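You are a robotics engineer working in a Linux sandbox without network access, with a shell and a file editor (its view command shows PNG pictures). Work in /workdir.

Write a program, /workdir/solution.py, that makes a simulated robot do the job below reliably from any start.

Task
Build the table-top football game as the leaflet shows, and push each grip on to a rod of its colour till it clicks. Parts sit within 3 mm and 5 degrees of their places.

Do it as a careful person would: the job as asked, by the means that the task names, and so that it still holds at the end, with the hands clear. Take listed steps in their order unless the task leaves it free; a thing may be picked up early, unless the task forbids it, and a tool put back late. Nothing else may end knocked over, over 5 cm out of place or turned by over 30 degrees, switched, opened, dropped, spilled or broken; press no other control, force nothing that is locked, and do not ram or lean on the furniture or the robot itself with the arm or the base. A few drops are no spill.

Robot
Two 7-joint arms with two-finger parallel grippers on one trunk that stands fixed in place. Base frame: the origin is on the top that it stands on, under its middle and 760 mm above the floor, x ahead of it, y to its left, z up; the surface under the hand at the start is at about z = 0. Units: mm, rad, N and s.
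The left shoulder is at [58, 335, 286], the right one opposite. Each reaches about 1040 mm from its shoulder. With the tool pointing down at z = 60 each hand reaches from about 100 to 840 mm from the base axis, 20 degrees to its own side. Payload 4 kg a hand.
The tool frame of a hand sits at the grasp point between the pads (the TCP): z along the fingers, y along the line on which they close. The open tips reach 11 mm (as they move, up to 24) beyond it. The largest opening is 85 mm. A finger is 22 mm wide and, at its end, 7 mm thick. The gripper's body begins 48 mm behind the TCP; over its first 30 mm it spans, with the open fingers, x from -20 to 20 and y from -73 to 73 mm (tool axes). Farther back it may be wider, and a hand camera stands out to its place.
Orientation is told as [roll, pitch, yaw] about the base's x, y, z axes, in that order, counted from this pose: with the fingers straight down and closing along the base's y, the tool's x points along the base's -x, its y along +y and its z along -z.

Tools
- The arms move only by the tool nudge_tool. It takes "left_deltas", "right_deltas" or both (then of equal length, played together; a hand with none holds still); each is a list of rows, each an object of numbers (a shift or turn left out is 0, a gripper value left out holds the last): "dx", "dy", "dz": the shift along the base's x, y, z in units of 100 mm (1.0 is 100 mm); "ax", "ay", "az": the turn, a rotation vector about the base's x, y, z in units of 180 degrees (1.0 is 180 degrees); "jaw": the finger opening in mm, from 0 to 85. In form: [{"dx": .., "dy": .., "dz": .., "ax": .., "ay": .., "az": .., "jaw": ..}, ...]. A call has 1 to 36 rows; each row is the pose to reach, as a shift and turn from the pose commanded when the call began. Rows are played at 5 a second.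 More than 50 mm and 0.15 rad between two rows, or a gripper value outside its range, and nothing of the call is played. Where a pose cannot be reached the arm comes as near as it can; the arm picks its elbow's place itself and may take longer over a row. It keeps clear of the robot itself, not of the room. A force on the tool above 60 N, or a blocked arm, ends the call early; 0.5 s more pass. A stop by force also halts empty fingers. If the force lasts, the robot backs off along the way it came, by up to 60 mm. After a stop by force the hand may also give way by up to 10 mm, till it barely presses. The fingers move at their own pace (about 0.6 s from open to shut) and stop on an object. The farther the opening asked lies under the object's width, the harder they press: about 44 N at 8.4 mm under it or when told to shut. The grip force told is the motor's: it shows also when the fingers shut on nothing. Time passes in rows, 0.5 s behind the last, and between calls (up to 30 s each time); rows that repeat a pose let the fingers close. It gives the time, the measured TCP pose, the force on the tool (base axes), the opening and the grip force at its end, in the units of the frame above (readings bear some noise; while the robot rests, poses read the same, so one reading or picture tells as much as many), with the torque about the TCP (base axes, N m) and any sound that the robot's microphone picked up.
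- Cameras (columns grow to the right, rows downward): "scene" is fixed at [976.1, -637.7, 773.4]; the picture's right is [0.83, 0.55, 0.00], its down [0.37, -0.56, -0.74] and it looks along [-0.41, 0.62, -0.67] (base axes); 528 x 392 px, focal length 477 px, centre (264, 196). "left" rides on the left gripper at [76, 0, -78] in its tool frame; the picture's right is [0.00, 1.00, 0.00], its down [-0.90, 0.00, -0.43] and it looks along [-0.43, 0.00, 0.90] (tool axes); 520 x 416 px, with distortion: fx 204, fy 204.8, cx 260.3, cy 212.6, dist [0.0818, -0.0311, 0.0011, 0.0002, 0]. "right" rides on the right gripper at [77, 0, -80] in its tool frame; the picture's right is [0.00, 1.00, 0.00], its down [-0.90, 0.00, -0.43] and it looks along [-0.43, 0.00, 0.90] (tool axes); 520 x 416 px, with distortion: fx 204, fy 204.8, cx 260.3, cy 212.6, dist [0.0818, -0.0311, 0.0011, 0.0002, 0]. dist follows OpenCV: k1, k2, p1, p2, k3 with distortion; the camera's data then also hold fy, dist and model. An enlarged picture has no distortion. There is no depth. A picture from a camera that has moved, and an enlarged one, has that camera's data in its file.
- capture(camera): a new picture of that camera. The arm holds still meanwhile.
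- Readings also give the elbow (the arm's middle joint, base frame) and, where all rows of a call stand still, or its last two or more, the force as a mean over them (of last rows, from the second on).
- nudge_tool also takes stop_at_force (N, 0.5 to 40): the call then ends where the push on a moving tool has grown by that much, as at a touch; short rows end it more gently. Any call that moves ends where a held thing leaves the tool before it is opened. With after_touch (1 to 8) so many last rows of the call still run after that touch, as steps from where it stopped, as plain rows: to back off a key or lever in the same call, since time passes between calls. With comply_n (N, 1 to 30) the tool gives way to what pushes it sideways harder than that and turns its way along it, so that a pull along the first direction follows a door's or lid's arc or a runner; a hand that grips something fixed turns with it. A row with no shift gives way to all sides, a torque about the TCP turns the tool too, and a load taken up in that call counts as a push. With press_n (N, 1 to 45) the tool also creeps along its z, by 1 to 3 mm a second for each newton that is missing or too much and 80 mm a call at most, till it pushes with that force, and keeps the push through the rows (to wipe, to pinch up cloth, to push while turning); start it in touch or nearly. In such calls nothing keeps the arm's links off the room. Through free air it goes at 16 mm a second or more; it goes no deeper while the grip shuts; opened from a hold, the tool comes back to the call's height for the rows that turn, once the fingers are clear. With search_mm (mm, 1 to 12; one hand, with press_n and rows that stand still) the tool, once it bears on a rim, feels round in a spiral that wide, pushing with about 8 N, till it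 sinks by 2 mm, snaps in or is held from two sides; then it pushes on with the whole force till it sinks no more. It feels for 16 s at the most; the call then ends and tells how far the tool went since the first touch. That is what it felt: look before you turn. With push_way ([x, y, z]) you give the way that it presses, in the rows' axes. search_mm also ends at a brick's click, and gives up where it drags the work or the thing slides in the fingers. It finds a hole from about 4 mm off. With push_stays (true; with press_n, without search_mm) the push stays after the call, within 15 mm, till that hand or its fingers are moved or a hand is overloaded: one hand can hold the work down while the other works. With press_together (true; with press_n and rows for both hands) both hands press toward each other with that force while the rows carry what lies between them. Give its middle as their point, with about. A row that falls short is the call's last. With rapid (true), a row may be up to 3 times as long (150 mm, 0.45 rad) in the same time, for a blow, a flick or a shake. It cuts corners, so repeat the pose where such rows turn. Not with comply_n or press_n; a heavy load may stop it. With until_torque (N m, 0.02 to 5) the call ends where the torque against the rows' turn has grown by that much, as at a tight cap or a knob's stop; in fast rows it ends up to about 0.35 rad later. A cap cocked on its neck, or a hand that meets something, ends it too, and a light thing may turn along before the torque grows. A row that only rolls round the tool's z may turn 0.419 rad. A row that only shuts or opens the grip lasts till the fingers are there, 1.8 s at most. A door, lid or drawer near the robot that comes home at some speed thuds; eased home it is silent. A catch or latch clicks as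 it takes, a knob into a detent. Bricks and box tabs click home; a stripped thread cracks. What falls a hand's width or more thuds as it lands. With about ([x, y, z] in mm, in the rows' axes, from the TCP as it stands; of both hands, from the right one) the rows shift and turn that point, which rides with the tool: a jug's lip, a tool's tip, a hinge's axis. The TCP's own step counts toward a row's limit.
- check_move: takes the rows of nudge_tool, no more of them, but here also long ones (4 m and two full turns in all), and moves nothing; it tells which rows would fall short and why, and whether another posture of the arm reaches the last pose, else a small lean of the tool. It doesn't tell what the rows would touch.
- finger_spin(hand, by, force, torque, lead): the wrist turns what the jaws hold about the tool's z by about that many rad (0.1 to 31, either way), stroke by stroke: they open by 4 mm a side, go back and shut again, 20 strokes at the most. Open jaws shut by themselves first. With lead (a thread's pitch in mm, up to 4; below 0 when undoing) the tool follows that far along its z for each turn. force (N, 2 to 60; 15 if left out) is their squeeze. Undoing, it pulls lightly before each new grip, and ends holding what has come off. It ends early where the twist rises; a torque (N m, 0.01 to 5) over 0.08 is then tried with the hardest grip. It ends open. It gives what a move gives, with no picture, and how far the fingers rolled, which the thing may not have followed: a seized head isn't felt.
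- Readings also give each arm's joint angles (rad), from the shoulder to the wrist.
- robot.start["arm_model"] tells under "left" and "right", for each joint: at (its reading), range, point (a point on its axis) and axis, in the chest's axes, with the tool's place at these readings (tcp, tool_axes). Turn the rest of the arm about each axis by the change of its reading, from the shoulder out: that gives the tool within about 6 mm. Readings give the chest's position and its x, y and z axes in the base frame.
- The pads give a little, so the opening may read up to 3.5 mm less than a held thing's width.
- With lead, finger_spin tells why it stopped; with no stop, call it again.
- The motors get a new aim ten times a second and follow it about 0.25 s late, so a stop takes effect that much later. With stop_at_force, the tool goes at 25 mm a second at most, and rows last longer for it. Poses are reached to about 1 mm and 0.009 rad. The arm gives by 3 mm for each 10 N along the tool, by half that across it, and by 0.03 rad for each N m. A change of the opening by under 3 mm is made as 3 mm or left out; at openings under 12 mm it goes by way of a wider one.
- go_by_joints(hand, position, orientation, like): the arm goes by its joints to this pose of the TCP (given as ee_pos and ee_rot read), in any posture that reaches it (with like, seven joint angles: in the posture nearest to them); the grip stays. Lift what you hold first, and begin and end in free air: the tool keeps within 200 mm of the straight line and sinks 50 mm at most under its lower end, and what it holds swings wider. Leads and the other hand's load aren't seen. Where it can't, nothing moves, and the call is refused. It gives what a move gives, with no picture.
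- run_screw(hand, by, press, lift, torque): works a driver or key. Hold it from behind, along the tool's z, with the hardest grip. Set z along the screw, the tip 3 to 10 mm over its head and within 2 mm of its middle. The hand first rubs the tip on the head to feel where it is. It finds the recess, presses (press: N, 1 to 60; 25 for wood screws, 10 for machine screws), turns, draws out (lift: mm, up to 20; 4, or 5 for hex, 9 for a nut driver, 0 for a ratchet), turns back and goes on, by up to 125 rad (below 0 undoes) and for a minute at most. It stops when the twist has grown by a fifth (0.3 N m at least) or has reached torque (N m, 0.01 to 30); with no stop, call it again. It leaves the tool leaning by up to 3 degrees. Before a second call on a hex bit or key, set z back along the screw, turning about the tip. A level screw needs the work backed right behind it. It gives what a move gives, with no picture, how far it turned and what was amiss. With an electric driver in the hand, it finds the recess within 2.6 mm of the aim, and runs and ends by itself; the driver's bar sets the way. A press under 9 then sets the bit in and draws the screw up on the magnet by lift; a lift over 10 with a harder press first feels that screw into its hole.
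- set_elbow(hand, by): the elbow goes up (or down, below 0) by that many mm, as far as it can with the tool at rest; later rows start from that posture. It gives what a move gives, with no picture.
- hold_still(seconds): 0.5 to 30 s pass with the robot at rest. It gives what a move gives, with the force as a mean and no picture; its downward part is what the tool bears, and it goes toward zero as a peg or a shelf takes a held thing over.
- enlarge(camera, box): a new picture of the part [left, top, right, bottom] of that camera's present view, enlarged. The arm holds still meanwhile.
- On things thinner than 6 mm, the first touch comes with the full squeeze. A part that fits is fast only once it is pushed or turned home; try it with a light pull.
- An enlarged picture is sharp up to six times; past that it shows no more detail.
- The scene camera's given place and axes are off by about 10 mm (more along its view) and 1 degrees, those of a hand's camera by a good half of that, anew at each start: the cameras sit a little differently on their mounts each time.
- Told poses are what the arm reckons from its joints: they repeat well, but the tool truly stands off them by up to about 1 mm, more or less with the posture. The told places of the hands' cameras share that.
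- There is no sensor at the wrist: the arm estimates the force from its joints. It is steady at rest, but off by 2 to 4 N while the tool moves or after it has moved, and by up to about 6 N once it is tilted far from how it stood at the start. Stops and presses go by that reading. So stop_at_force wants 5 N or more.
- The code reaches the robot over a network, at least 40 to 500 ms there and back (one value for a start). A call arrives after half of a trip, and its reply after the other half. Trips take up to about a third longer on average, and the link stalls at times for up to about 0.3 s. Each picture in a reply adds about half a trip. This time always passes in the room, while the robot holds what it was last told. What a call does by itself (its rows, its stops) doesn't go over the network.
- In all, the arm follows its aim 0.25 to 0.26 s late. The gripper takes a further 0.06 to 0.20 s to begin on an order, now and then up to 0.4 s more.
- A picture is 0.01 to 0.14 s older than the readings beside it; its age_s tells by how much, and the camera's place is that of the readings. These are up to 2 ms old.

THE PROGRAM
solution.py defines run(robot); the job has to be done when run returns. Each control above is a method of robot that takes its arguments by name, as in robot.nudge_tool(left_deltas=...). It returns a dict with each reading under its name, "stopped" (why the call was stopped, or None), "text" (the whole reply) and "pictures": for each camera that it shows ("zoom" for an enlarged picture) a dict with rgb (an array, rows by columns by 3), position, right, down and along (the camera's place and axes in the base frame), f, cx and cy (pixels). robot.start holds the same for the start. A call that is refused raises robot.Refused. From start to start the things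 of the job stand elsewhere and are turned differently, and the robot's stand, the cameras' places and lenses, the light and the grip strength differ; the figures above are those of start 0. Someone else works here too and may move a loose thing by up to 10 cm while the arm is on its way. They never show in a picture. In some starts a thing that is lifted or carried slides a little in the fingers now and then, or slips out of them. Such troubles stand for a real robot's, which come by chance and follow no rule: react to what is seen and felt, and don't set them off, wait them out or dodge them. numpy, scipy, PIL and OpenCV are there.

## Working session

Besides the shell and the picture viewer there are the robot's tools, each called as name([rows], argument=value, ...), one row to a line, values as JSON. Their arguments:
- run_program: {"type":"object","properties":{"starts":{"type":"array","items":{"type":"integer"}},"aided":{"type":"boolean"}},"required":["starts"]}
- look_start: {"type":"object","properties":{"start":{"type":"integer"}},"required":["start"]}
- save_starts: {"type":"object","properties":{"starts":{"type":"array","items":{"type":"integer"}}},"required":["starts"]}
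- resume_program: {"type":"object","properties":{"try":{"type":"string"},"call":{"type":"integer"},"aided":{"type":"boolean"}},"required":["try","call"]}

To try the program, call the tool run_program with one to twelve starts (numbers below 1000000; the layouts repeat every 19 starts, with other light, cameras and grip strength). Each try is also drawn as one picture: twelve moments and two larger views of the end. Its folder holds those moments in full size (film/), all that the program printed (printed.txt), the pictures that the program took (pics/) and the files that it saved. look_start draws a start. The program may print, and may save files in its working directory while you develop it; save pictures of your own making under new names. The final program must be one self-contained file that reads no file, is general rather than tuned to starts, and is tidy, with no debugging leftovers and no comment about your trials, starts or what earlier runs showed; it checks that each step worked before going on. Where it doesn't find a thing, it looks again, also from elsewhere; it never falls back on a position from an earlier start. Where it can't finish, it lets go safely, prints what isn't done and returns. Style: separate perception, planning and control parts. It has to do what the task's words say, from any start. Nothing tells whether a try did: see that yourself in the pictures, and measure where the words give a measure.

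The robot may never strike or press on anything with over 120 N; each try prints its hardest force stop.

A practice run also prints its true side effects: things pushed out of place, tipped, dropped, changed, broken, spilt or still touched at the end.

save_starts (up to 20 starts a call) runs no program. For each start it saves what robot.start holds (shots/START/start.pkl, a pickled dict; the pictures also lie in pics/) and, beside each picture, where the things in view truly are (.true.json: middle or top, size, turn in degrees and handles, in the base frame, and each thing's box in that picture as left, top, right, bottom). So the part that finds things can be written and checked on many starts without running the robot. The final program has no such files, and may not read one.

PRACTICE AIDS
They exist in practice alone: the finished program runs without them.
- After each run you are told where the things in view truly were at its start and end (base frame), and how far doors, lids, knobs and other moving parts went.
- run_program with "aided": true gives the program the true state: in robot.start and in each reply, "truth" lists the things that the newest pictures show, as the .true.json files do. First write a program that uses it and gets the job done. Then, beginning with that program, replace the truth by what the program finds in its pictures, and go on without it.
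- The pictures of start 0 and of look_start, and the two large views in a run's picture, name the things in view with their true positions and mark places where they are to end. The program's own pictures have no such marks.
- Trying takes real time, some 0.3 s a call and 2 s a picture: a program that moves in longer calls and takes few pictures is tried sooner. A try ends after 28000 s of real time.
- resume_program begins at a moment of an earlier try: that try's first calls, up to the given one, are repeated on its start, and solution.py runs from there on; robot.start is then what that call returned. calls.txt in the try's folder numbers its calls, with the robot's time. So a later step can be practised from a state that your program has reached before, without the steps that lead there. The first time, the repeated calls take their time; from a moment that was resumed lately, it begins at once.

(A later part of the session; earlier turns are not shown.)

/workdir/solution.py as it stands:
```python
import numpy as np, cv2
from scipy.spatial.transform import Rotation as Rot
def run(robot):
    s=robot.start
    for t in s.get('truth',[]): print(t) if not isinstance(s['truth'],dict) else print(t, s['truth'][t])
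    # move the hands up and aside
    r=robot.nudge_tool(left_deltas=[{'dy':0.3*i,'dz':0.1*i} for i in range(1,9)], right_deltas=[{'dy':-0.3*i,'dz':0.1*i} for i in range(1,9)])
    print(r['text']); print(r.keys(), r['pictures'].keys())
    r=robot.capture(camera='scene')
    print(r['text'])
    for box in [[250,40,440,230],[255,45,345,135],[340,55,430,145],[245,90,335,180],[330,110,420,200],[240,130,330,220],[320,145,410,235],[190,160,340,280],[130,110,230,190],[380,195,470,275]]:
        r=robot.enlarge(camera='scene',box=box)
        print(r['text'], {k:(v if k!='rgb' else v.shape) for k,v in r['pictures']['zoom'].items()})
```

```bash
cd /workdir; ls runs/003_start6 runs/003_start6/pics; head -c 5000 runs/003_start6/printed.txt | tail -c 3000; cat runs/003_start6/calls.txt; python3 - <<'E'
import cv2,glob,numpy as np
fs=sorted(glob.glob('/workdir/runs/003_start6/pics/*zoom*.png'))
print(fs)
ims=[cv2.imread(f) for f in fs]
cv2.imwrite('/workdir/v/a.png',np.vstack([np.hstack(ims[1:4]),np.hstack(ims[4:7]),np.hstack(ims[7:10])]))
E
```

```text
runs/003_start6:
calls.txt
film
film.png
pics
printed.txt
solution.py

runs/003_start6/pics:
000_left.json
000_left.png
000_right.json
000_right.png
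000_scene.json
000_scene.png
002_scene.json
002_scene.png
003_zoom.json
003_zoom.png
004_zoom.json
004_zoom.png
005_zoom.json
005_zoom.png
006_zoom.json
006_zoom.png
007_zoom.json
007_zoom.png
008_zoom.json
008_zoom.png
009_zoom.json
009_zoom.png
010_zoom.json
010_zoom.png
011_zoom.json
011_zoom.png
012_zoom.json
012_zoom.png
-64.0, 'tilt': 90, 'foot_top_z': [0.0, 16.0]}
{'name': 'rod holder', 'centre': [467.0, -310.0, 23.0], 'size': [176.0, 170.0, 45.0], 'yaw': 85.0, 'tilt': 0, 'foot_top_z': [0.0, 45.0]}
time: 2.4
left_ee_pos: [425.9, 411.8, 335.4]
left_ee_rot: [-0.002, 0.0, 0.002]
left_ft_force: [-2.1, -1.1, 0.1]
left_torque: [0.2, -0.3, 0.03]
left_width: 85.2
left_gripper_force: 0.0
left_joint angles: [-1.045, 0.319, -1.105, 1.569, 0.286, 1.429, 3.06]
left_elbow: [115.9, 444.0, 686.8]
right_ee_pos: [488.5, -478.1, 340.5]
right_ee_rot: [0.002, -0.002, 0.0]
right_ft_force: [-1.3, 0.9, -1.2]
right_torque: [-0.18, -0.09, -0.19]
right_width: 85.2
right_gripper_force: 0.0
right_joint angles: [-0.997, 0.595, -1.223, 1.309, 0.555, 1.597, 2.998]
right_elbow: [177.9, -529.0, 638.1]
left joints allow a turn about the tool's z of: [0.698, -6.283]
right joints allow a turn about the tool's z of: [6.283, -0.349]
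chest position: [-0.0, 0.1, 285.9]
chest axes: [[1.0, 0.0, 0.0], [0.0, 1.0, 0.0], [0.0, 0.0, 1.0]]
dict_keys(['stopped', 'text', 'time', 'left_ee_pos', 'left_ee_rot', 'left_ft_force', 'left_torque', 'left_width', 'left_gripper_force', 'left_joint angles', 'left_elbow', 'right_ee_pos', 'right_ee_rot', 'right_ft_force', 'right_torque', 'right_width', 'right_gripper_force', 'right_joint angles', 'right_elbow', "left joints allow a turn about the tool's z of", "right joints allow a turn about the tool's z of", 'chest position', 'chest axes', 'truth', 'pictures']) dict_keys([])
taken
2.06 times; it has an f, cx and cy of its own {'position': array([1259.1,  600.7,  677.5]), 'right': array([-0.6261,  0.7797,  0.    ]), 'down': array([ 0.4481,  0.3598, -0.8184]), 'along': array([-0.6381, -0.5124, -0.5747]), 'f': 957.5, 'cx': 96.9, 'cy': 321.9, 'age_s': 0.042, 'rgb': (392, 528, 3)}
4.36 times; it has an f, cx and cy of its own {'position': array([1259.1,  600.7,  677.5]), 'right': array([-0.6261,  0.7797,  0.    ]), 'down': array([ 0.4481,  0.3598, -0.8184]), 'along': array([-0.6381, -0.5124, -0.5747]), 'f': 2021.4, 'cx': 107.2, 'cy': 657.7, 'age_s': 0.027, 'rgb': (392, 528, 3)}
4.36 times; it has an f, cx and cy of its own {'position': array([1259.1,  600.7,  677.5]), 'right': array([-0.6261,  0.7797,  0.    ]), 'down': array([ 0.4481,  0.3598, -0.8184]), 'along': array([-0.6381, -0.5124, -0.5747]), 'f': 2021.4, 'cx': -263.0, 'cy': 614.1, 'age_s': 0.036, 'rgb': (392, 528, 3)}
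4.36 times; it has an f, cx and cy of its own {'position': array([1259.1,  600.7,  677.5]), 'right': array([-0.6261,  0.7797,  0.    ]), 'down': array([ 0.4481,  0.3598, -0.8184]), 'along': array([-0.6381, -0.5124, -0.5747]), 'f': 2021.4, 'cx': 150.8, 'cy': 461.7, 'age_s': 0.021, 'rgb': (392, 528, 3)}
4.36 times; it has an f, cx and cy of its own {'position': array([1259.1,  600.7,  677.5]), 'right': array([-0.6261,  0.7797,  0.    ]), 'down': array([ 0.4481,  0.3598, -0.8184]), 'along': array([-0.6381, -0.5124, -0.5747]), 'f': 2021.4, 'cx': -219.5, 'cy': 374.6, 'age_s': 0.039, 'rgb': (392, 528, 3)}
4.36 t1 2.4 s nudge_tool
2 2.6 s capture
3 3.0 s enlarge
4 3.4 s enlarge
5 3.7 s enlarge
6 4.0 s enlarge
7 4.4 s enlarge
8 4.7 s enlarge
9 5.1 s enlarge
10 5.4 s enlarge
11 5.8 s enlarge
12 6.1 s enlarge
['/workdir/runs/003_start6/pics/003_zoom.png', '/workdir/runs/003_start6/pics/004_zoom.png', '/workdir/runs/003_start6/pics/005_zoom.png', '/workdir/runs/003_start6/pics/006_zoom.png', '/workdir/runs/003_start6/pics/007_zoom.png', '/workdir/runs/003_start6/pics/008_zoom.png', '/workdir/runs/003_start6/pics/009_zoom.png', '/workdir/runs/003_start6/pics/010_zoom.png', '/workdir/runs/003_start6/pics/011_zoom.png', '/workdir/runs/003_start6/pics/012_zoom.png']
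```

View /workdir/v/a.png

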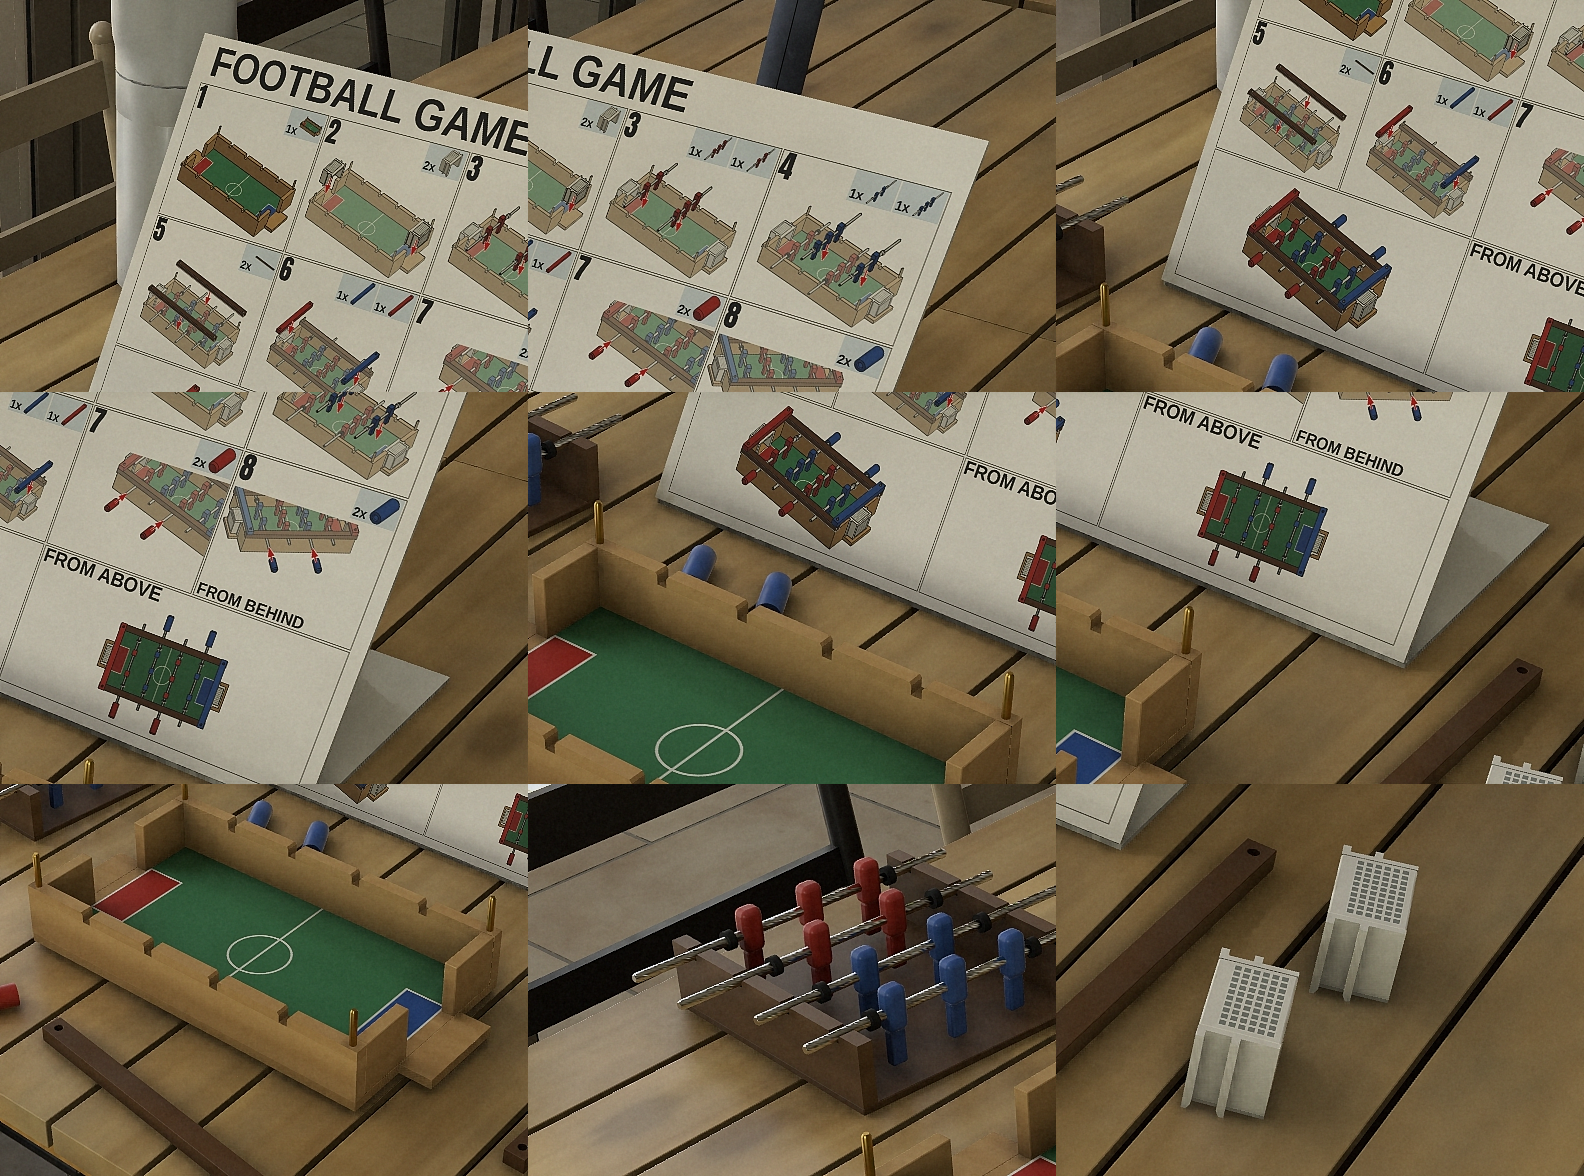

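View /workdir/runs/003_start6/film.png

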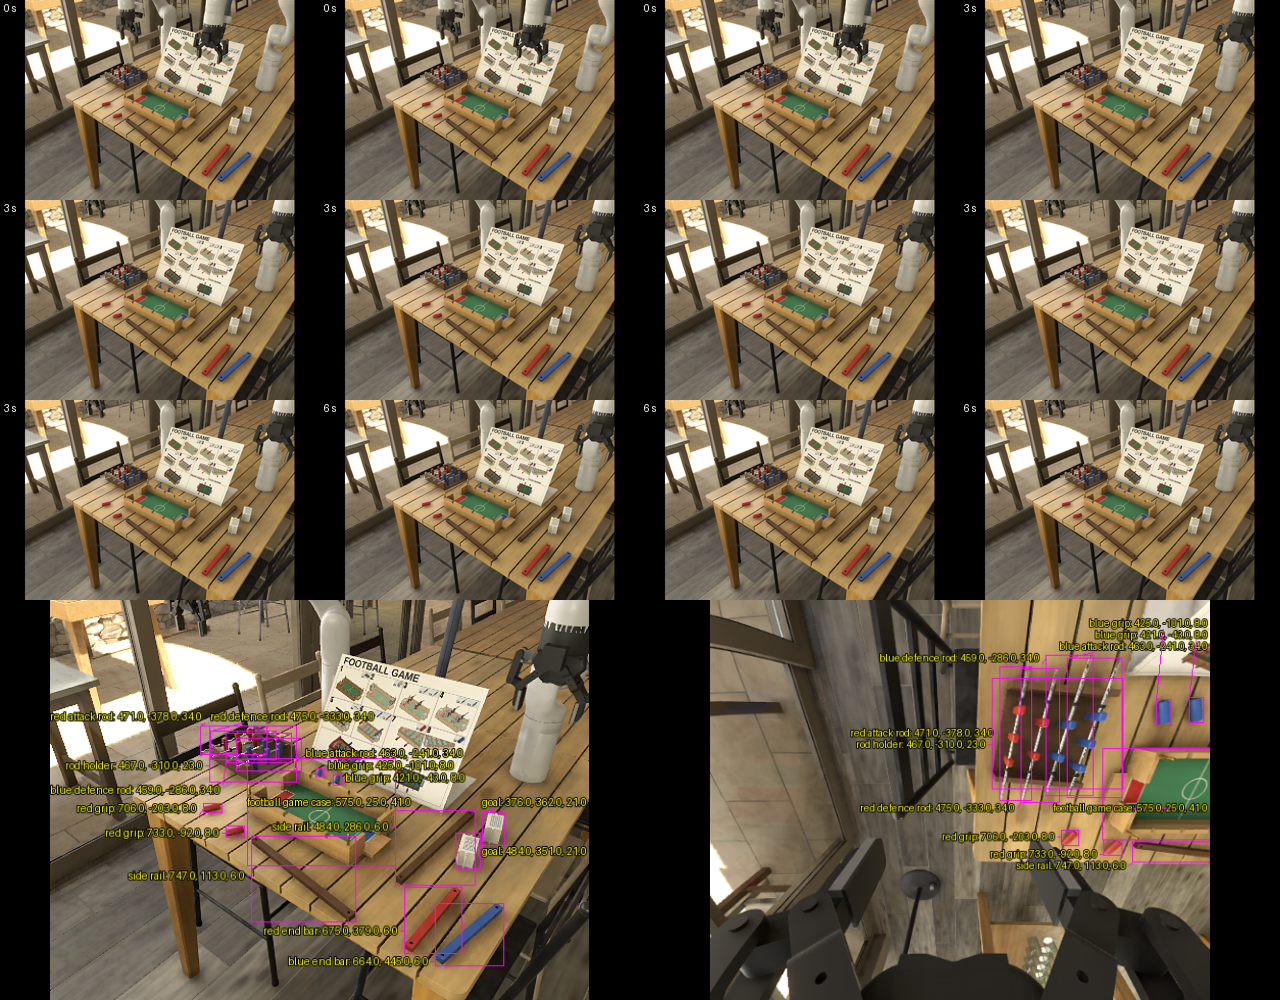

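```bash
cd /workdir; cat > lib0.py <<'E'
import numpy as np, cv2, math
from scipy.spatial.transform import Rotation as Rot
R0=np.diag([-1.,1,-1])
def ori(roll=0,pitch=0,yaw=0): return Rot.from_euler('xyz',[roll,pitch,yaw],degrees=True).as_matrix()@R0
class B:
    def __init__(s,robot):
        s.r=robot; s.last=robot.start; s.cmd={}
        for h in ('left','right'): s.cmd[h]=s.pose(h)
    def pose(s,h):
        return np.array(s.last[h+'_ee_pos'],float), Rot.from_euler('xyz',s.last[h+'_ee_rot']).as_matrix()@R0
    def go(s,h,p,R=None,jaw=None,step=40,astep=0.13,via=None,hold=0,**kw):
        p0,Ra=s.cmd[h]; p=np.array(p,float)
        if R is None: R=Ra
        w=Rot.from_matrix(R@Ra.T).as_rotvec()
        n=max(1,int(math.ceil(max(np.linalg.norm(p-p0)/step,np.linalg.norm(w)/astep))))
        k=0
        while k<n:
            m=min(36-hold,n-k); rows=[]
            for i in list(range(1,m+1))+[m]*hold:
                d=(p-p0)*i/n/100; a=w*i/n/np.pi
                row=dict(dx=d[0],dy=d[1],dz=d[2],ax=a[0],ay=a[1],az=a[2])
                if jaw is not None: row['jaw']=jaw
                rows.append({k_:float(v) for k_,v in row.items()})
            s.last=s.r.nudge_tool(**{h+'_deltas':rows},**kw); k+=m
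            if s.last['stopped']: print('STOP',s.last['stopped']); break
        s.cmd[h]=(p,R)
        q,Q=s.pose(h)
        e=np.linalg.norm(q-p); ea=np.linalg.norm(Rot.from_matrix(Q@R.T).as_rotvec())
        if e>3 or ea>0.03 or s.last['stopped']:
            print('off',h,e,ea,s.last['text']); s.cmd[h]=(q,Q)
        return s.last
    def goj(s,h,p,R,**kw):
        e=Rot.from_matrix(R@R0.T).as_euler('xyz')
        s.last=s.r.go_by_joints(hand=h,position=[float(x) for x in p],orientation=[float(x) for x in e],**kw)
        s.cmd[h]=(np.array(p,float),R)
        return s.last
    def zoom(s,h,pt,k=4):
        c=s.r.capture(camera=h)['pictures'][h] if not hasattr(s,'_c') or s._c[0]!=(h,s.last['time']) else s._c[1]
        s._c=((h,s.last['time']),c)
        d=np.array(pt)-c['position']; z=d@c['along']
        u=c['cx']+c['f']*(d@c['right'])/z; v=c['cy']+c['f']*(d@c['down'])/z
        H,W=c['rgb'].shape[:2]; w,hh=W/k/2,H/k/2
        u=np.clip(u,w,W-w); v=np.clip(v,hh,H-hh)
        return s.r.enlarge(camera=h,box=[int(u-w),int(v-hh),int(u+w),int(v+hh)])
def cam_tcp(R,target,dist):
    """TCP so that the hand camera looks at target from dist"""
    along=R@np.array([-0.431,0,0.9023])
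    return np.array(target)-dist*along-R@np.array([76,0,-78.])
E
cat > exp.py <<'E'
def run(robot):
    b=B(robot)
    b.go('right',[480,-420,330])
    b.go('left',[560,100,330])
    print(b.last['text'])
    R=ori(0,0,180); R=Rot.from_euler('y',25,degrees=True).as_matrix()@R
    p=cam_tcp(R,[275,25,150],330); print(p)
    print(b.goj('left',p,R)['text'])
    c=robot.capture(camera='left')
    for z,x in [(200,250),(130,285),(55,325)]:
        for y in [-110,-20,70,160]:
            b.zoom('left',[x,y,z],4)
E
cat lib0.py exp.py > solution.py
```

```text
(no output)
```

run_program(starts=[6], aided=true)

```text
start 6: the program ran to its end; ended at 19 s after 17 calls; force stops 0; side effects: none; picture: runs/004_start6/film.png
truly, at the start (base frame, mm): football game case middle [575.0, 25.0, 41.0], turned 90.0 degrees; red defence rod middle [475.0, -333.0, 34.0], turned 85.0 degrees; blue attack rod middle [463.0, -241.0, 34.0], turned -95.0 degrees; red attack rod middle [471.0, -378.0, 34.0], turned 85.0 degrees; blue defence rod middle [459.0, -286.0, 34.0], turned -95.0 degrees; goal middle [484.0, 351.0, 21.0], turned 106.0 degrees; side rail middle [747.0, 113.0, 6.0], turned -98.0 degrees; red end bar middle [675.0, 379.0, 6.0], turned 179.0 degrees; goal middle [376.0, 362.0, 21.0], turned 106.0 degrees; side rail middle [484.0, 286.0, 6.0], turned 177.0 degrees; blue end bar middle [664.0, 445.0, 6.0], turned 170.0 degrees; red grip middle [733.0, -92.0, 8.0], turned 61.0 degrees; blue grip middle [421.0, -43.0, 8.0], turned -63.0 degrees; red grip middle [706.0, -203.0, 8.0], turned 60.0 degrees; blue grip middle [425.0, -101.0, 8.0], turned -64.0 degrees; rod holder middle [467.0, -310.0, 23.0], turned 85.0 degrees
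truly, at the end (base frame, mm): football game case middle [575.0, 25.0, 41.0], turned 90.0 degrees; red defence rod middle [475.0, -333.0, 34.0], turned 85.0 degrees; blue attack rod middle [463.0, -241.0, 34.0], turned -95.0 degrees; red attack rod middle [471.0, -378.0, 34.0], turned 85.0 degrees; blue defence rod middle [459.0, -286.0, 34.0], turned -95.0 degrees; goal middle [484.0, 351.0, 21.0], turned 106.0 degrees; side rail middle [747.0, 113.0, 6.0], turned -98.0 degrees; red end bar middle [675.0, 379.0, 6.0], turned 179.0 degrees; goal middle [376.0, 362.0, 21.0], turned 106.0 degrees; side rail middle [484.0, 286.0, 6.0], turned 177.0 degrees; blue end bar middle [664.0, 445.0, 6.0], turned 170.0 degrees; red grip middle [733.0, -92.0, 8.0], turned 61.0 degrees; blue grip middle [421.0, -43.0, 8.0], turned -63.0 degrees; red grip middle [706.0, -203.0, 8.0], turned 60.0 degrees; blue grip middle [425.0, -101.0, 8.0], turned -64.0 degrees; football game leaflet middle [271.0, 25.0, 133.0], turned 90.0 degrees
time: 4.1
left_ee_pos: [559.1, 100.0, 329.7]
left_ee_rot: [0.0, 0.004, 0.002]
left_ft_force: [-0.3, 1.3, -0.5]
left_torque: [-0.3, -0.13, 0.08]
left_width: 85.2
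left_gripper_force: 0.0
left_joint angles: [0.141, 0.677, -0.674, 0.941, 0.4, 1.639, 2.468]
left_elbow: [318.9, 299.9, 616.1]
right_ee_pos: [480.2, -419.8, 329.3]
right_ee_rot: [0.0, -0.002, 0.0]
right_ft_force: [-0.4, 0.5, -0.6]
right_torque: [-0.1, 0.01, -0.13]
right_width: 85.2
right_gripper_force: 0.1
right_joint angles: [-0.892, 0.482, -1.094, 1.421, 0.428, 1.491, 2.955]
right_elbow: [173.0, -484.0, 661.0]
left joints allow a turn about the tool's z of: [0.698, -6.109]
chest position: [-0.0, 0.1, 285.9]
chest axes: [[1.0, 0.0, 0.0], [0.0, 1.0, 0.0], [0.0, 0.0, 1.0]]
[427.89893132  25.         321.1792855 ]
time: 14.1
left_ee_pos: [428.5, 25.2, 321.2]
left_ee_rot: [0.002, -0.436, -3.141]
left_ft_force: [0.2, 0.2, 0.7]
left_torque: [-0.09, -0.02, 0.03]
left_width: 85.2
left_gripper_force: 0.0
left_joint angles: [0.459, 0.71, -0.208, 0.888, -0.129, 1.906, -0.663]
left_elbow: [307.0, 214.0, 606.1]
right_ee_pos: [480.2, -419.8, 329.2]
right_ee_rot: [0.0, -0.002, 0.0]
right_ft_force: [-0.6, 0.6, -0.7]
right_torque: [-0.1, 0.01, -0.14]
right_width: 85.2
right_gripper_force: 0.1
right_joint angles: [-0.892, 0.483, -1.094, 1.421, 0.428, 1.491, 2.957]
right_elbow: [173.0, -484.0, 661.0]
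chest position: [-0.0, 0.1, 285.9]
chest axes: [[1.0, 0.0, 0.0], [0.0, 1.0, 0.0], [0.0, 0.0, 1.0]]
```

```bash
cd /workdir; cat > mz.py <<'E'
import cv2,glob,numpy as np,sys
# mz.py rundir cols from to [pattern]
d=sys.argv[1]; cols=int(sys.argv[2]); a=int(sys.argv[3]); b=int(sys.argv[4]); pat=sys.argv[5] if len(sys.argv)>5 else '*'
d=glob.glob(f'/workdir/runs/{d}*')[0]
fs=sorted(glob.glob(f'{d}/pics/{pat}.png'))[a:b]
print([f.split('/')[-1] for f in fs])
ims=[]
for f in fs:
    im=cv2.resize(cv2.imread(f),(520,416)); cv2.putText(im,f.split('/')[-1][:-4],(3,14),0,0.5,(0,255,255),1); ims.append(im)
while len(ims)%cols: ims.append(np.zeros_like(ims[0]))
cv2.imwrite('/workdir/v/a.png',np.vstack([np.hstack(ims[i:i+cols]) for i in range(0,len(ims),cols)]))
E
python3 mz.py 004 4 0 12 '*zoom'
```

```text
['007_zoom.png', '008_zoom.png', '009_zoom.png', '010_zoom.png', '011_zoom.png', '012_zoom.png', '013_zoom.png', '014_zoom.png', '015_zoom.png', '016_zoom.png', '017_zoom.png', '018_zoom.png']
```

View /workdir/v/a.png

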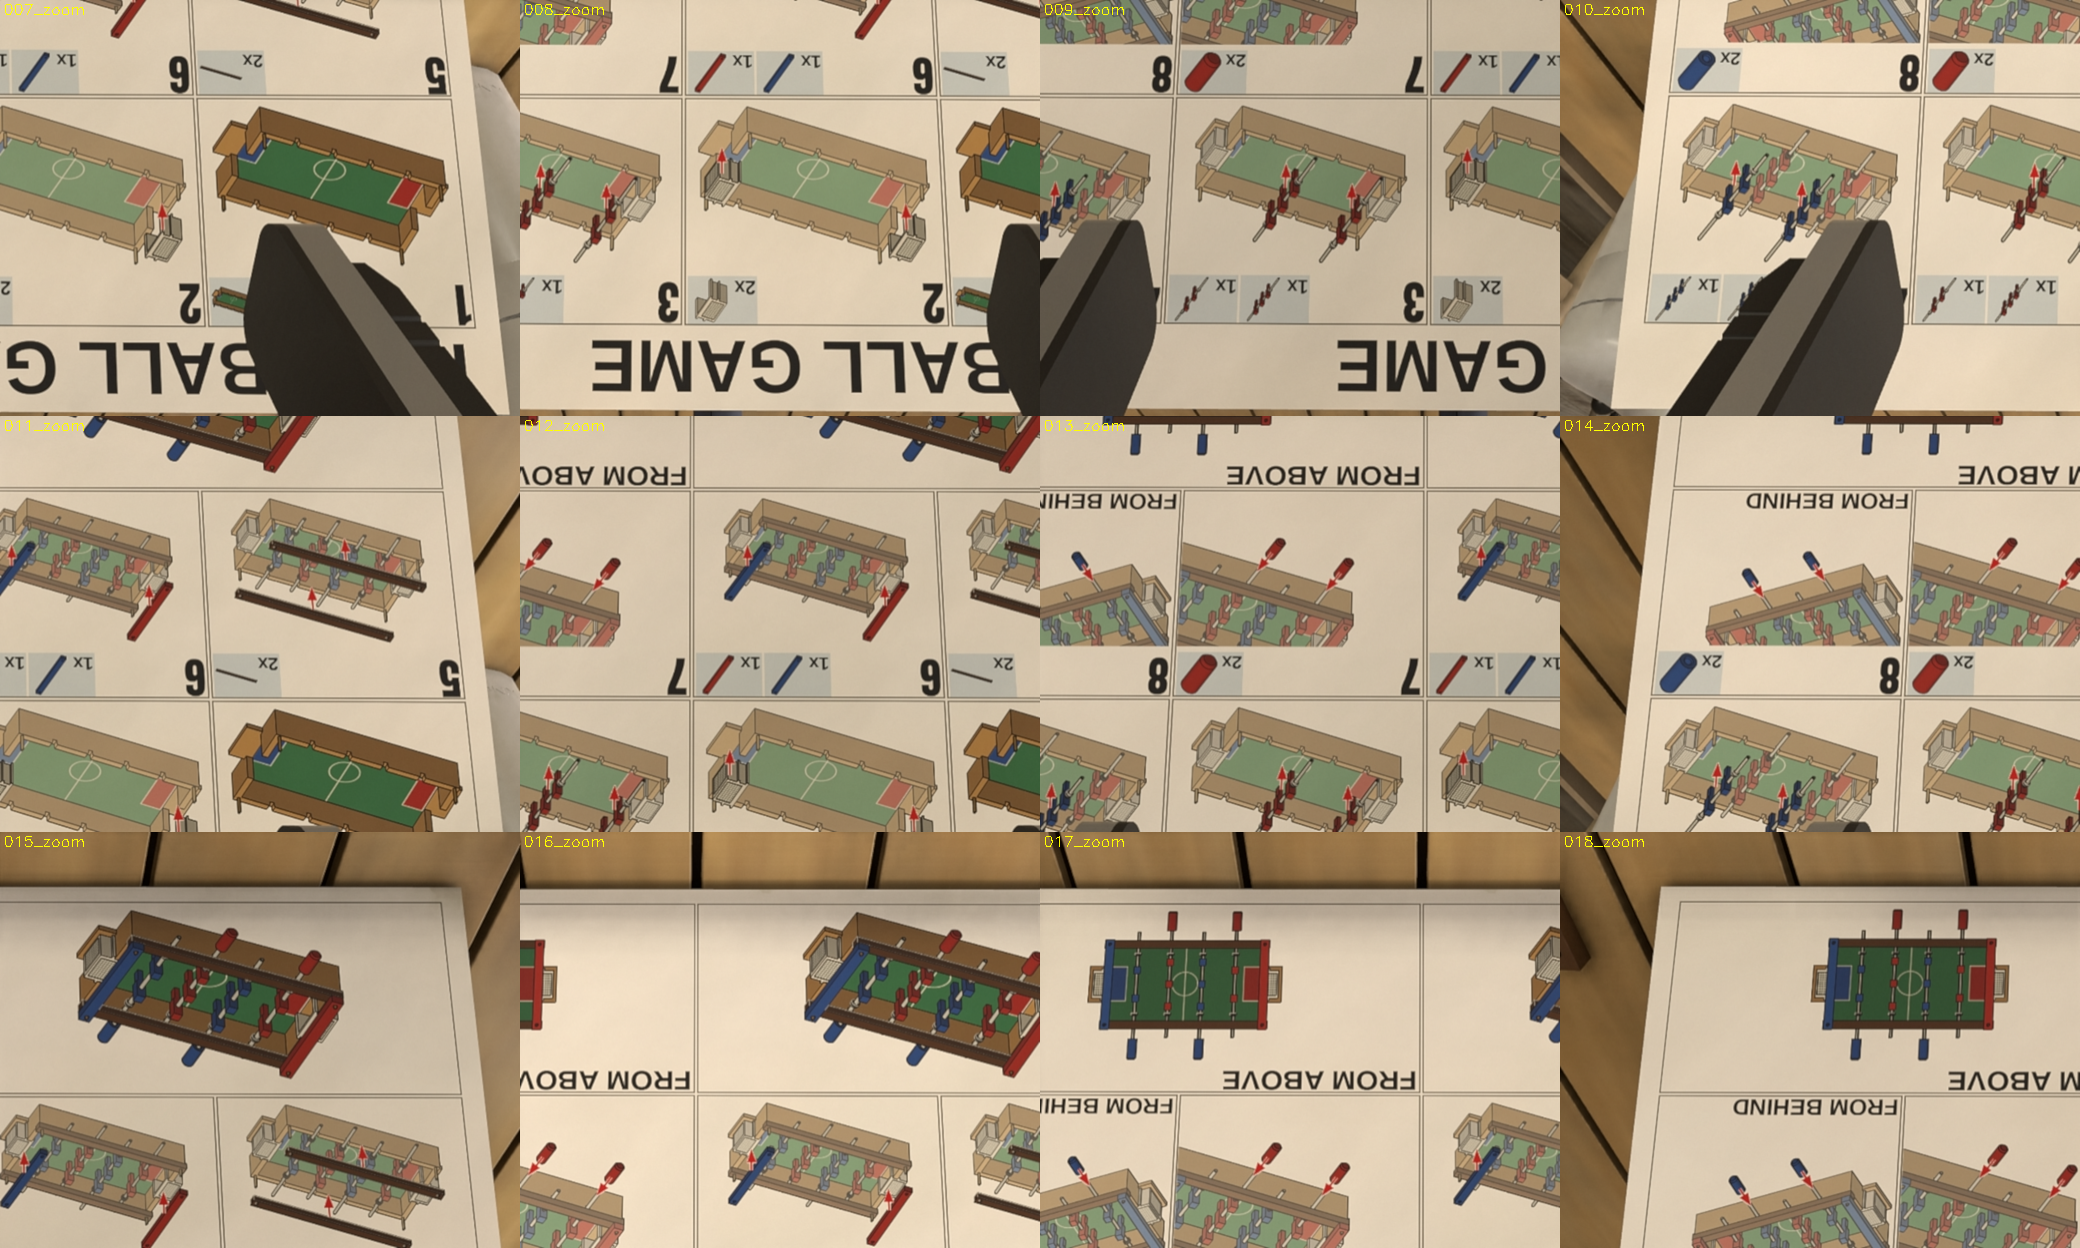

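```bash
cd /workdir; cat > exp.py <<'E'
def run(robot):
    b=B(robot)
    b.go('right',[480,-420,330])
    b.go('left',[560,100,330])
    R=ori(0,0,180); R=Rot.from_euler('y',20,degrees=True).as_matrix()@R
    p=cam_tcp(R,[300,100,95],210); print(p)
    b.goj('left',p,R)
    b.zoom('left',[315,115,50],4)
    b.go('left',p+[0,-130,0])
    b.zoom('left',[315,-65,50],3.5)
    b.go('left',p+[-10,-130,70])
    b.zoom('left',[250,-20,195],5)
    b.zoom('left',[250,60,195],5)
    b.go('left',[560,100,330],ori(0,0,180))
    # case from above
    R=Rot.from_euler('y',-25,degrees=True).as_matrix()@ori(0,0,180)
    p=cam_tcp(R,[575,25,41],330); print(p)
    b.go('left',p,R)
    b.zoom('left',[575,25,41],1.5)
    b.zoom('left',[575,175,41],4)
    b.zoom('left',[575,-125,41],4)
    p=cam_tcp(R,[560,175,41],220); print(p)
    b.go('left',p,R)
    b.zoom('left',[575,175,41],2.5)
    b.zoom('left',[655,169,60],6)
    # goals
    p=cam_tcp(R,[470,351,21],190); print(p)
    b.go('left',p,R)
    b.zoom('left',[484,351,21],4)
    b.zoom('left',[376,362,21],4)
    p=cam_tcp(R,[430,420,21],190); print(p)
    b.go('left',p,R)
    b.zoom('left',[484,351,21],4)
    p=cam_tcp(R,[430,260,21],190); print(p)
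    b.go('left',p,R)
    b.zoom('left',[484,351,21],4)
    p=cam_tcp(R,[660,380,6],220); print(p)
    b.go('left',p,R)
    b.zoom('left',[675,400,6],2)
    b.zoom('left',[630,282,6],5)
    b.go('left',p+[-100,0,150],R)
    # rods
    R=Rot.from_euler('y',25,degrees=True).as_matrix()@ori(0,0,0)
    p=cam_tcp(R,[467,-310,45],280); print(p)
    b.go('right',p,R)
    b.zoom('right',[467,-310,45],2)
    b.zoom('right',[380,-320,45],5)
    b.zoom('right',[550,-320,45],5)
    p=cam_tcp(R,[467,-480,0],200); print(p)
    b.go('right',p,R)
    b.zoom('right',[471,-378,34],2)
    b.zoom('right',[471,-378,34],5)
    b.go('right',p+[0,0,100],R)
    p=cam_tcp(R,[720,-200,8],200); print(p)
    b.go('right',p+[0,0,100],R)
    b.go('right',p,R)
    b.zoom('right',[706,-203,8],6)
    R=ori(0,0,0)
    b.go('right',[660,-180,90],R)
    b.zoom('right',[706,-203,8],6)
    b.zoom('right',[733,-92,8],6)
    b.go('right',[560,-120,170],R)
    b.zoom('right',[425,-101,8],6)
E
cat lib0.py exp.py > solution.py
```

```text
(no output)
```

run_program(starts=[6], aided=true)

```text
start 6: the program ran to its end; ended at 62 s after 58 calls; force stops 0; side effects: none; picture: runs/005_start6/film.png
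truly, at the start (base frame, mm): football game case middle [575.0, 25.0, 41.0], turned 90.0 degrees; red defence rod middle [475.0, -333.0, 34.0], turned 85.0 degrees; blue attack rod middle [463.0, -241.0, 34.0], turned -95.0 degrees; red attack rod middle [471.0, -378.0, 34.0], turned 85.0 degrees; blue defence rod middle [459.0, -286.0, 34.0], turned -95.0 degrees; goal middle [484.0, 351.0, 21.0], turned 106.0 degrees; side rail middle [747.0, 113.0, 6.0], turned -98.0 degrees; red end bar middle [675.0, 379.0, 6.0], turned 179.0 degrees; goal middle [376.0, 362.0, 21.0], turned 106.0 degrees; side rail middle [484.0, 286.0, 6.0], turned 177.0 degrees; blue end bar middle [664.0, 445.0, 6.0], turned 170.0 degrees; red grip middle [733.0, -92.0, 8.0], turned 61.0 degrees; blue grip middle [421.0, -43.0, 8.0], turned -63.0 degrees; red grip middle [706.0, -203.0, 8.0], turned 60.0 degrees; blue grip middle [425.0, -101.0, 8.0], turned -64.0 degrees; rod holder middle [467.0, -310.0, 23.0], turned 85.0 degrees
truly, at the end (base frame, mm): football game case middle [575.0, 25.0, 41.0], turned 90.0 degrees; red defence rod middle [475.0, -333.0, 34.0], turned 85.0 degrees; blue attack rod middle [463.0, -241.0, 34.0], turned -95.0 degrees; red attack rod middle [471.0, -378.0, 34.0], turned 85.0 degrees; blue defence rod middle [459.0, -286.0, 34.0], turned -95.0 degrees; goal middle [484.0, 351.0, 21.0], turned 106.0 degrees; side rail middle [747.0, 113.0, 6.0], turned -98.0 degrees; red end bar middle [675.0, 379.0, 6.0], turned 179.0 degrees; goal middle [376.0, 362.0, 21.0], turned 106.0 degrees; side rail middle [484.0, 286.0, 6.0], turned 177.0 degrees; blue end bar middle [664.0, 445.0, 6.0], turned 170.0 degrees; red grip middle [733.0, -92.0, 8.0], turned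 61.0 degrees; blue grip middle [421.0, -43.0, 8.0], turned -63.0 degrees; red grip middle [706.0, -203.0, 8.0], turned 60.0 degrees; blue grip middle [425.0, -101.0, 8.0], turned -64.0 degrees; rod holder middle [467.0, -310.0, 23.0], turned 85.0 degrees
os: [480.3, -419.2, 329.3]
right_ee_rot: [0.0, -0.002, 0.0]
right_ft_force: [0.8, 0.9, 0.5]
right_torque: [-0.23, 0.18, -0.09]
right_width: 85.2
right_gripper_force: 0.0
right_joint angles: [-0.89, 0.483, -1.094, 1.421, 0.428, 1.491, 2.955]
right_elbow: [173.1, -484.1, 660.9]
left joints allow a turn about the tool's z of: [1.571, -4.538]
chest position: [-0.0, 0.1, 285.9]
chest axes: [[1.0, 0.0, 0.0], [0.0, 1.0, 0.0], [0.0, 0.0, 1.0]]
[626.1286763  380.         123.16920187]
[ 500.31391178 -310.          222.16380109]
[ 501.05712767 -480.           97.17100213]
[ 754.05712767 -200.          105.17100213]
off right 195.05065977520573 0.0013323129985823576 time: 54.6
left_ee_pos: [526.1, 380.5, 273.1]
left_ee_rot: [0.0, 0.431, -3.142]
left_ft_force: [-0.4, 0.4, 1.1]
left_torque: [-0.13, 0.08, -0.12]
left_width: 85.2
left_gripper_force: 0.0
left_joint angles: [-1.124, 0.794, -1.724, 1.883, -2.026, -1.161, 2.279]
left_elbow: [175.8, 601.8, 584.9]
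right_ee_pos: [622.6, -344.0, 199.9]
right_ee_rot: [0.0, 0.435, 0.0]
right_ft_force: [-0.6, 0.6, 0.7]
right_torque: [-0.03, -0.18, -0.02]
right_width: 85.2
right_gripper_force: 0.1
right_joint angles: [-0.093, 1.148, -0.424, 0.4, 0.353, 2.059, 3.065]
right_elbow: [440.0, -371.9, 461.1]
right hand out of reach, approached as far as the arm can: row 5 (row 5: joint 6, 7 at its end (1 is at the shoulder); short by 7.0 mm and 0.0 rad)
right joints allow a turn about the tool's z of: [6.283, 0.0]
chest position: [-0.0, 0.1, 285.9]
chest axes: [[1.0, 0.0, 0.0], [0.0, 1.0, 0.0], [0.0, 0.0, 1.0]]
off right 206.03488824164774 0.01449434812509854 time: 56.3
left_ee_pos: [526.2, 380.3, 273.1]
left_ee_rot: [0.0, 0.431, -3.142]
left_ft_force: [-0.4, 0.5, 1.1]
left_torque: [-0.14, 0.08, -0.12]
left_width: 85.2
left_gripper_force: 0.0
left_joint angles: [-1.124, 0.794, -1.723, 1.883, -2.026, -1.161, 2.279]
left_elbow: [175.8, 601.8, 584.9]
right_ee_pos: [627.7, -335.9, 194.7]
right_ee_rot: [-0.002, 0.422, -0.002]
right_ft_force: [-1.9, 1.0, -0.8]
right_torque: [-0.16, -0.1, 0.06]
right_width: 85.2
right_gripper_force: 0.0
right_joint angles: [-0.08, 1.157, -0.426, 0.389, 0.354, 2.047, 3.053]
right_elbow: [443.0, -366.0, 457.0]
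right hand out of reach, approached as far as the arm can: row 1 (row 1: joint 6, 7 at its end (1 is at the shoulder); short by 25.0 mm and 0.0 rad)
right joints allow a turn about the tool's z of: [6.283, 0.0]
chest position: [-0.0, 0.1, 285.9]
chest axes: [[1.0, 0.0, 0.0], [0.0, 1.0, 0.0], [0.0, 0.0, 1.0]]
```

```bash
cd /workdir; python3 mz.py 005 3 0 12 '*zoom'; mv v/a.png v/b.png;  python3 mz.py 005 3 12 24 '*zoom'; grep -n "out of reach\|^off" runs/005*/printed.txt
```

```text
['006_zoom.png', '009_zoom.png', '013_zoom.png', '014_zoom.png', '019_zoom.png', '020_zoom.png', '021_zoom.png', '024_zoom.png', '025_zoom.png', '029_zoom.png', '030_zoom.png', '033_zoom.png']
['037_zoom.png', '040_zoom.png', '041_zoom.png', '046_zoom.png', '047_zoom.png', '048_zoom.png', '052_zoom.png', '053_zoom.png', '059_zoom.png', '062_zoom.png', '063_zoom.png', '067_zoom.png']
7:off left 100.31105166852758 0.005347849345259315 time: 38.5
16:left hand out of reach, approached as far as the arm can: row 2 (row 2: joint 4 at its end (1 is at the shoulder); short by 20.0 mm and 0.0 rad)
32:off right 195.05065977520573 0.0013323129985823576 time: 54.6
49:right hand out of reach, approached as far as the arm can: row 5 (row 5: joint 6, 7 at its end (1 is at the shoulder); short by 7.0 mm and 0.0 rad)
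53:off right 206.03488824164774 0.01449434812509854 time: 56.3
70:right hand out of reach, approached as far as the arm can: row 1 (row 1: joint 6, 7 at its end (1 is at the shoulder); short by 25.0 mm and 0.0 rad)
```

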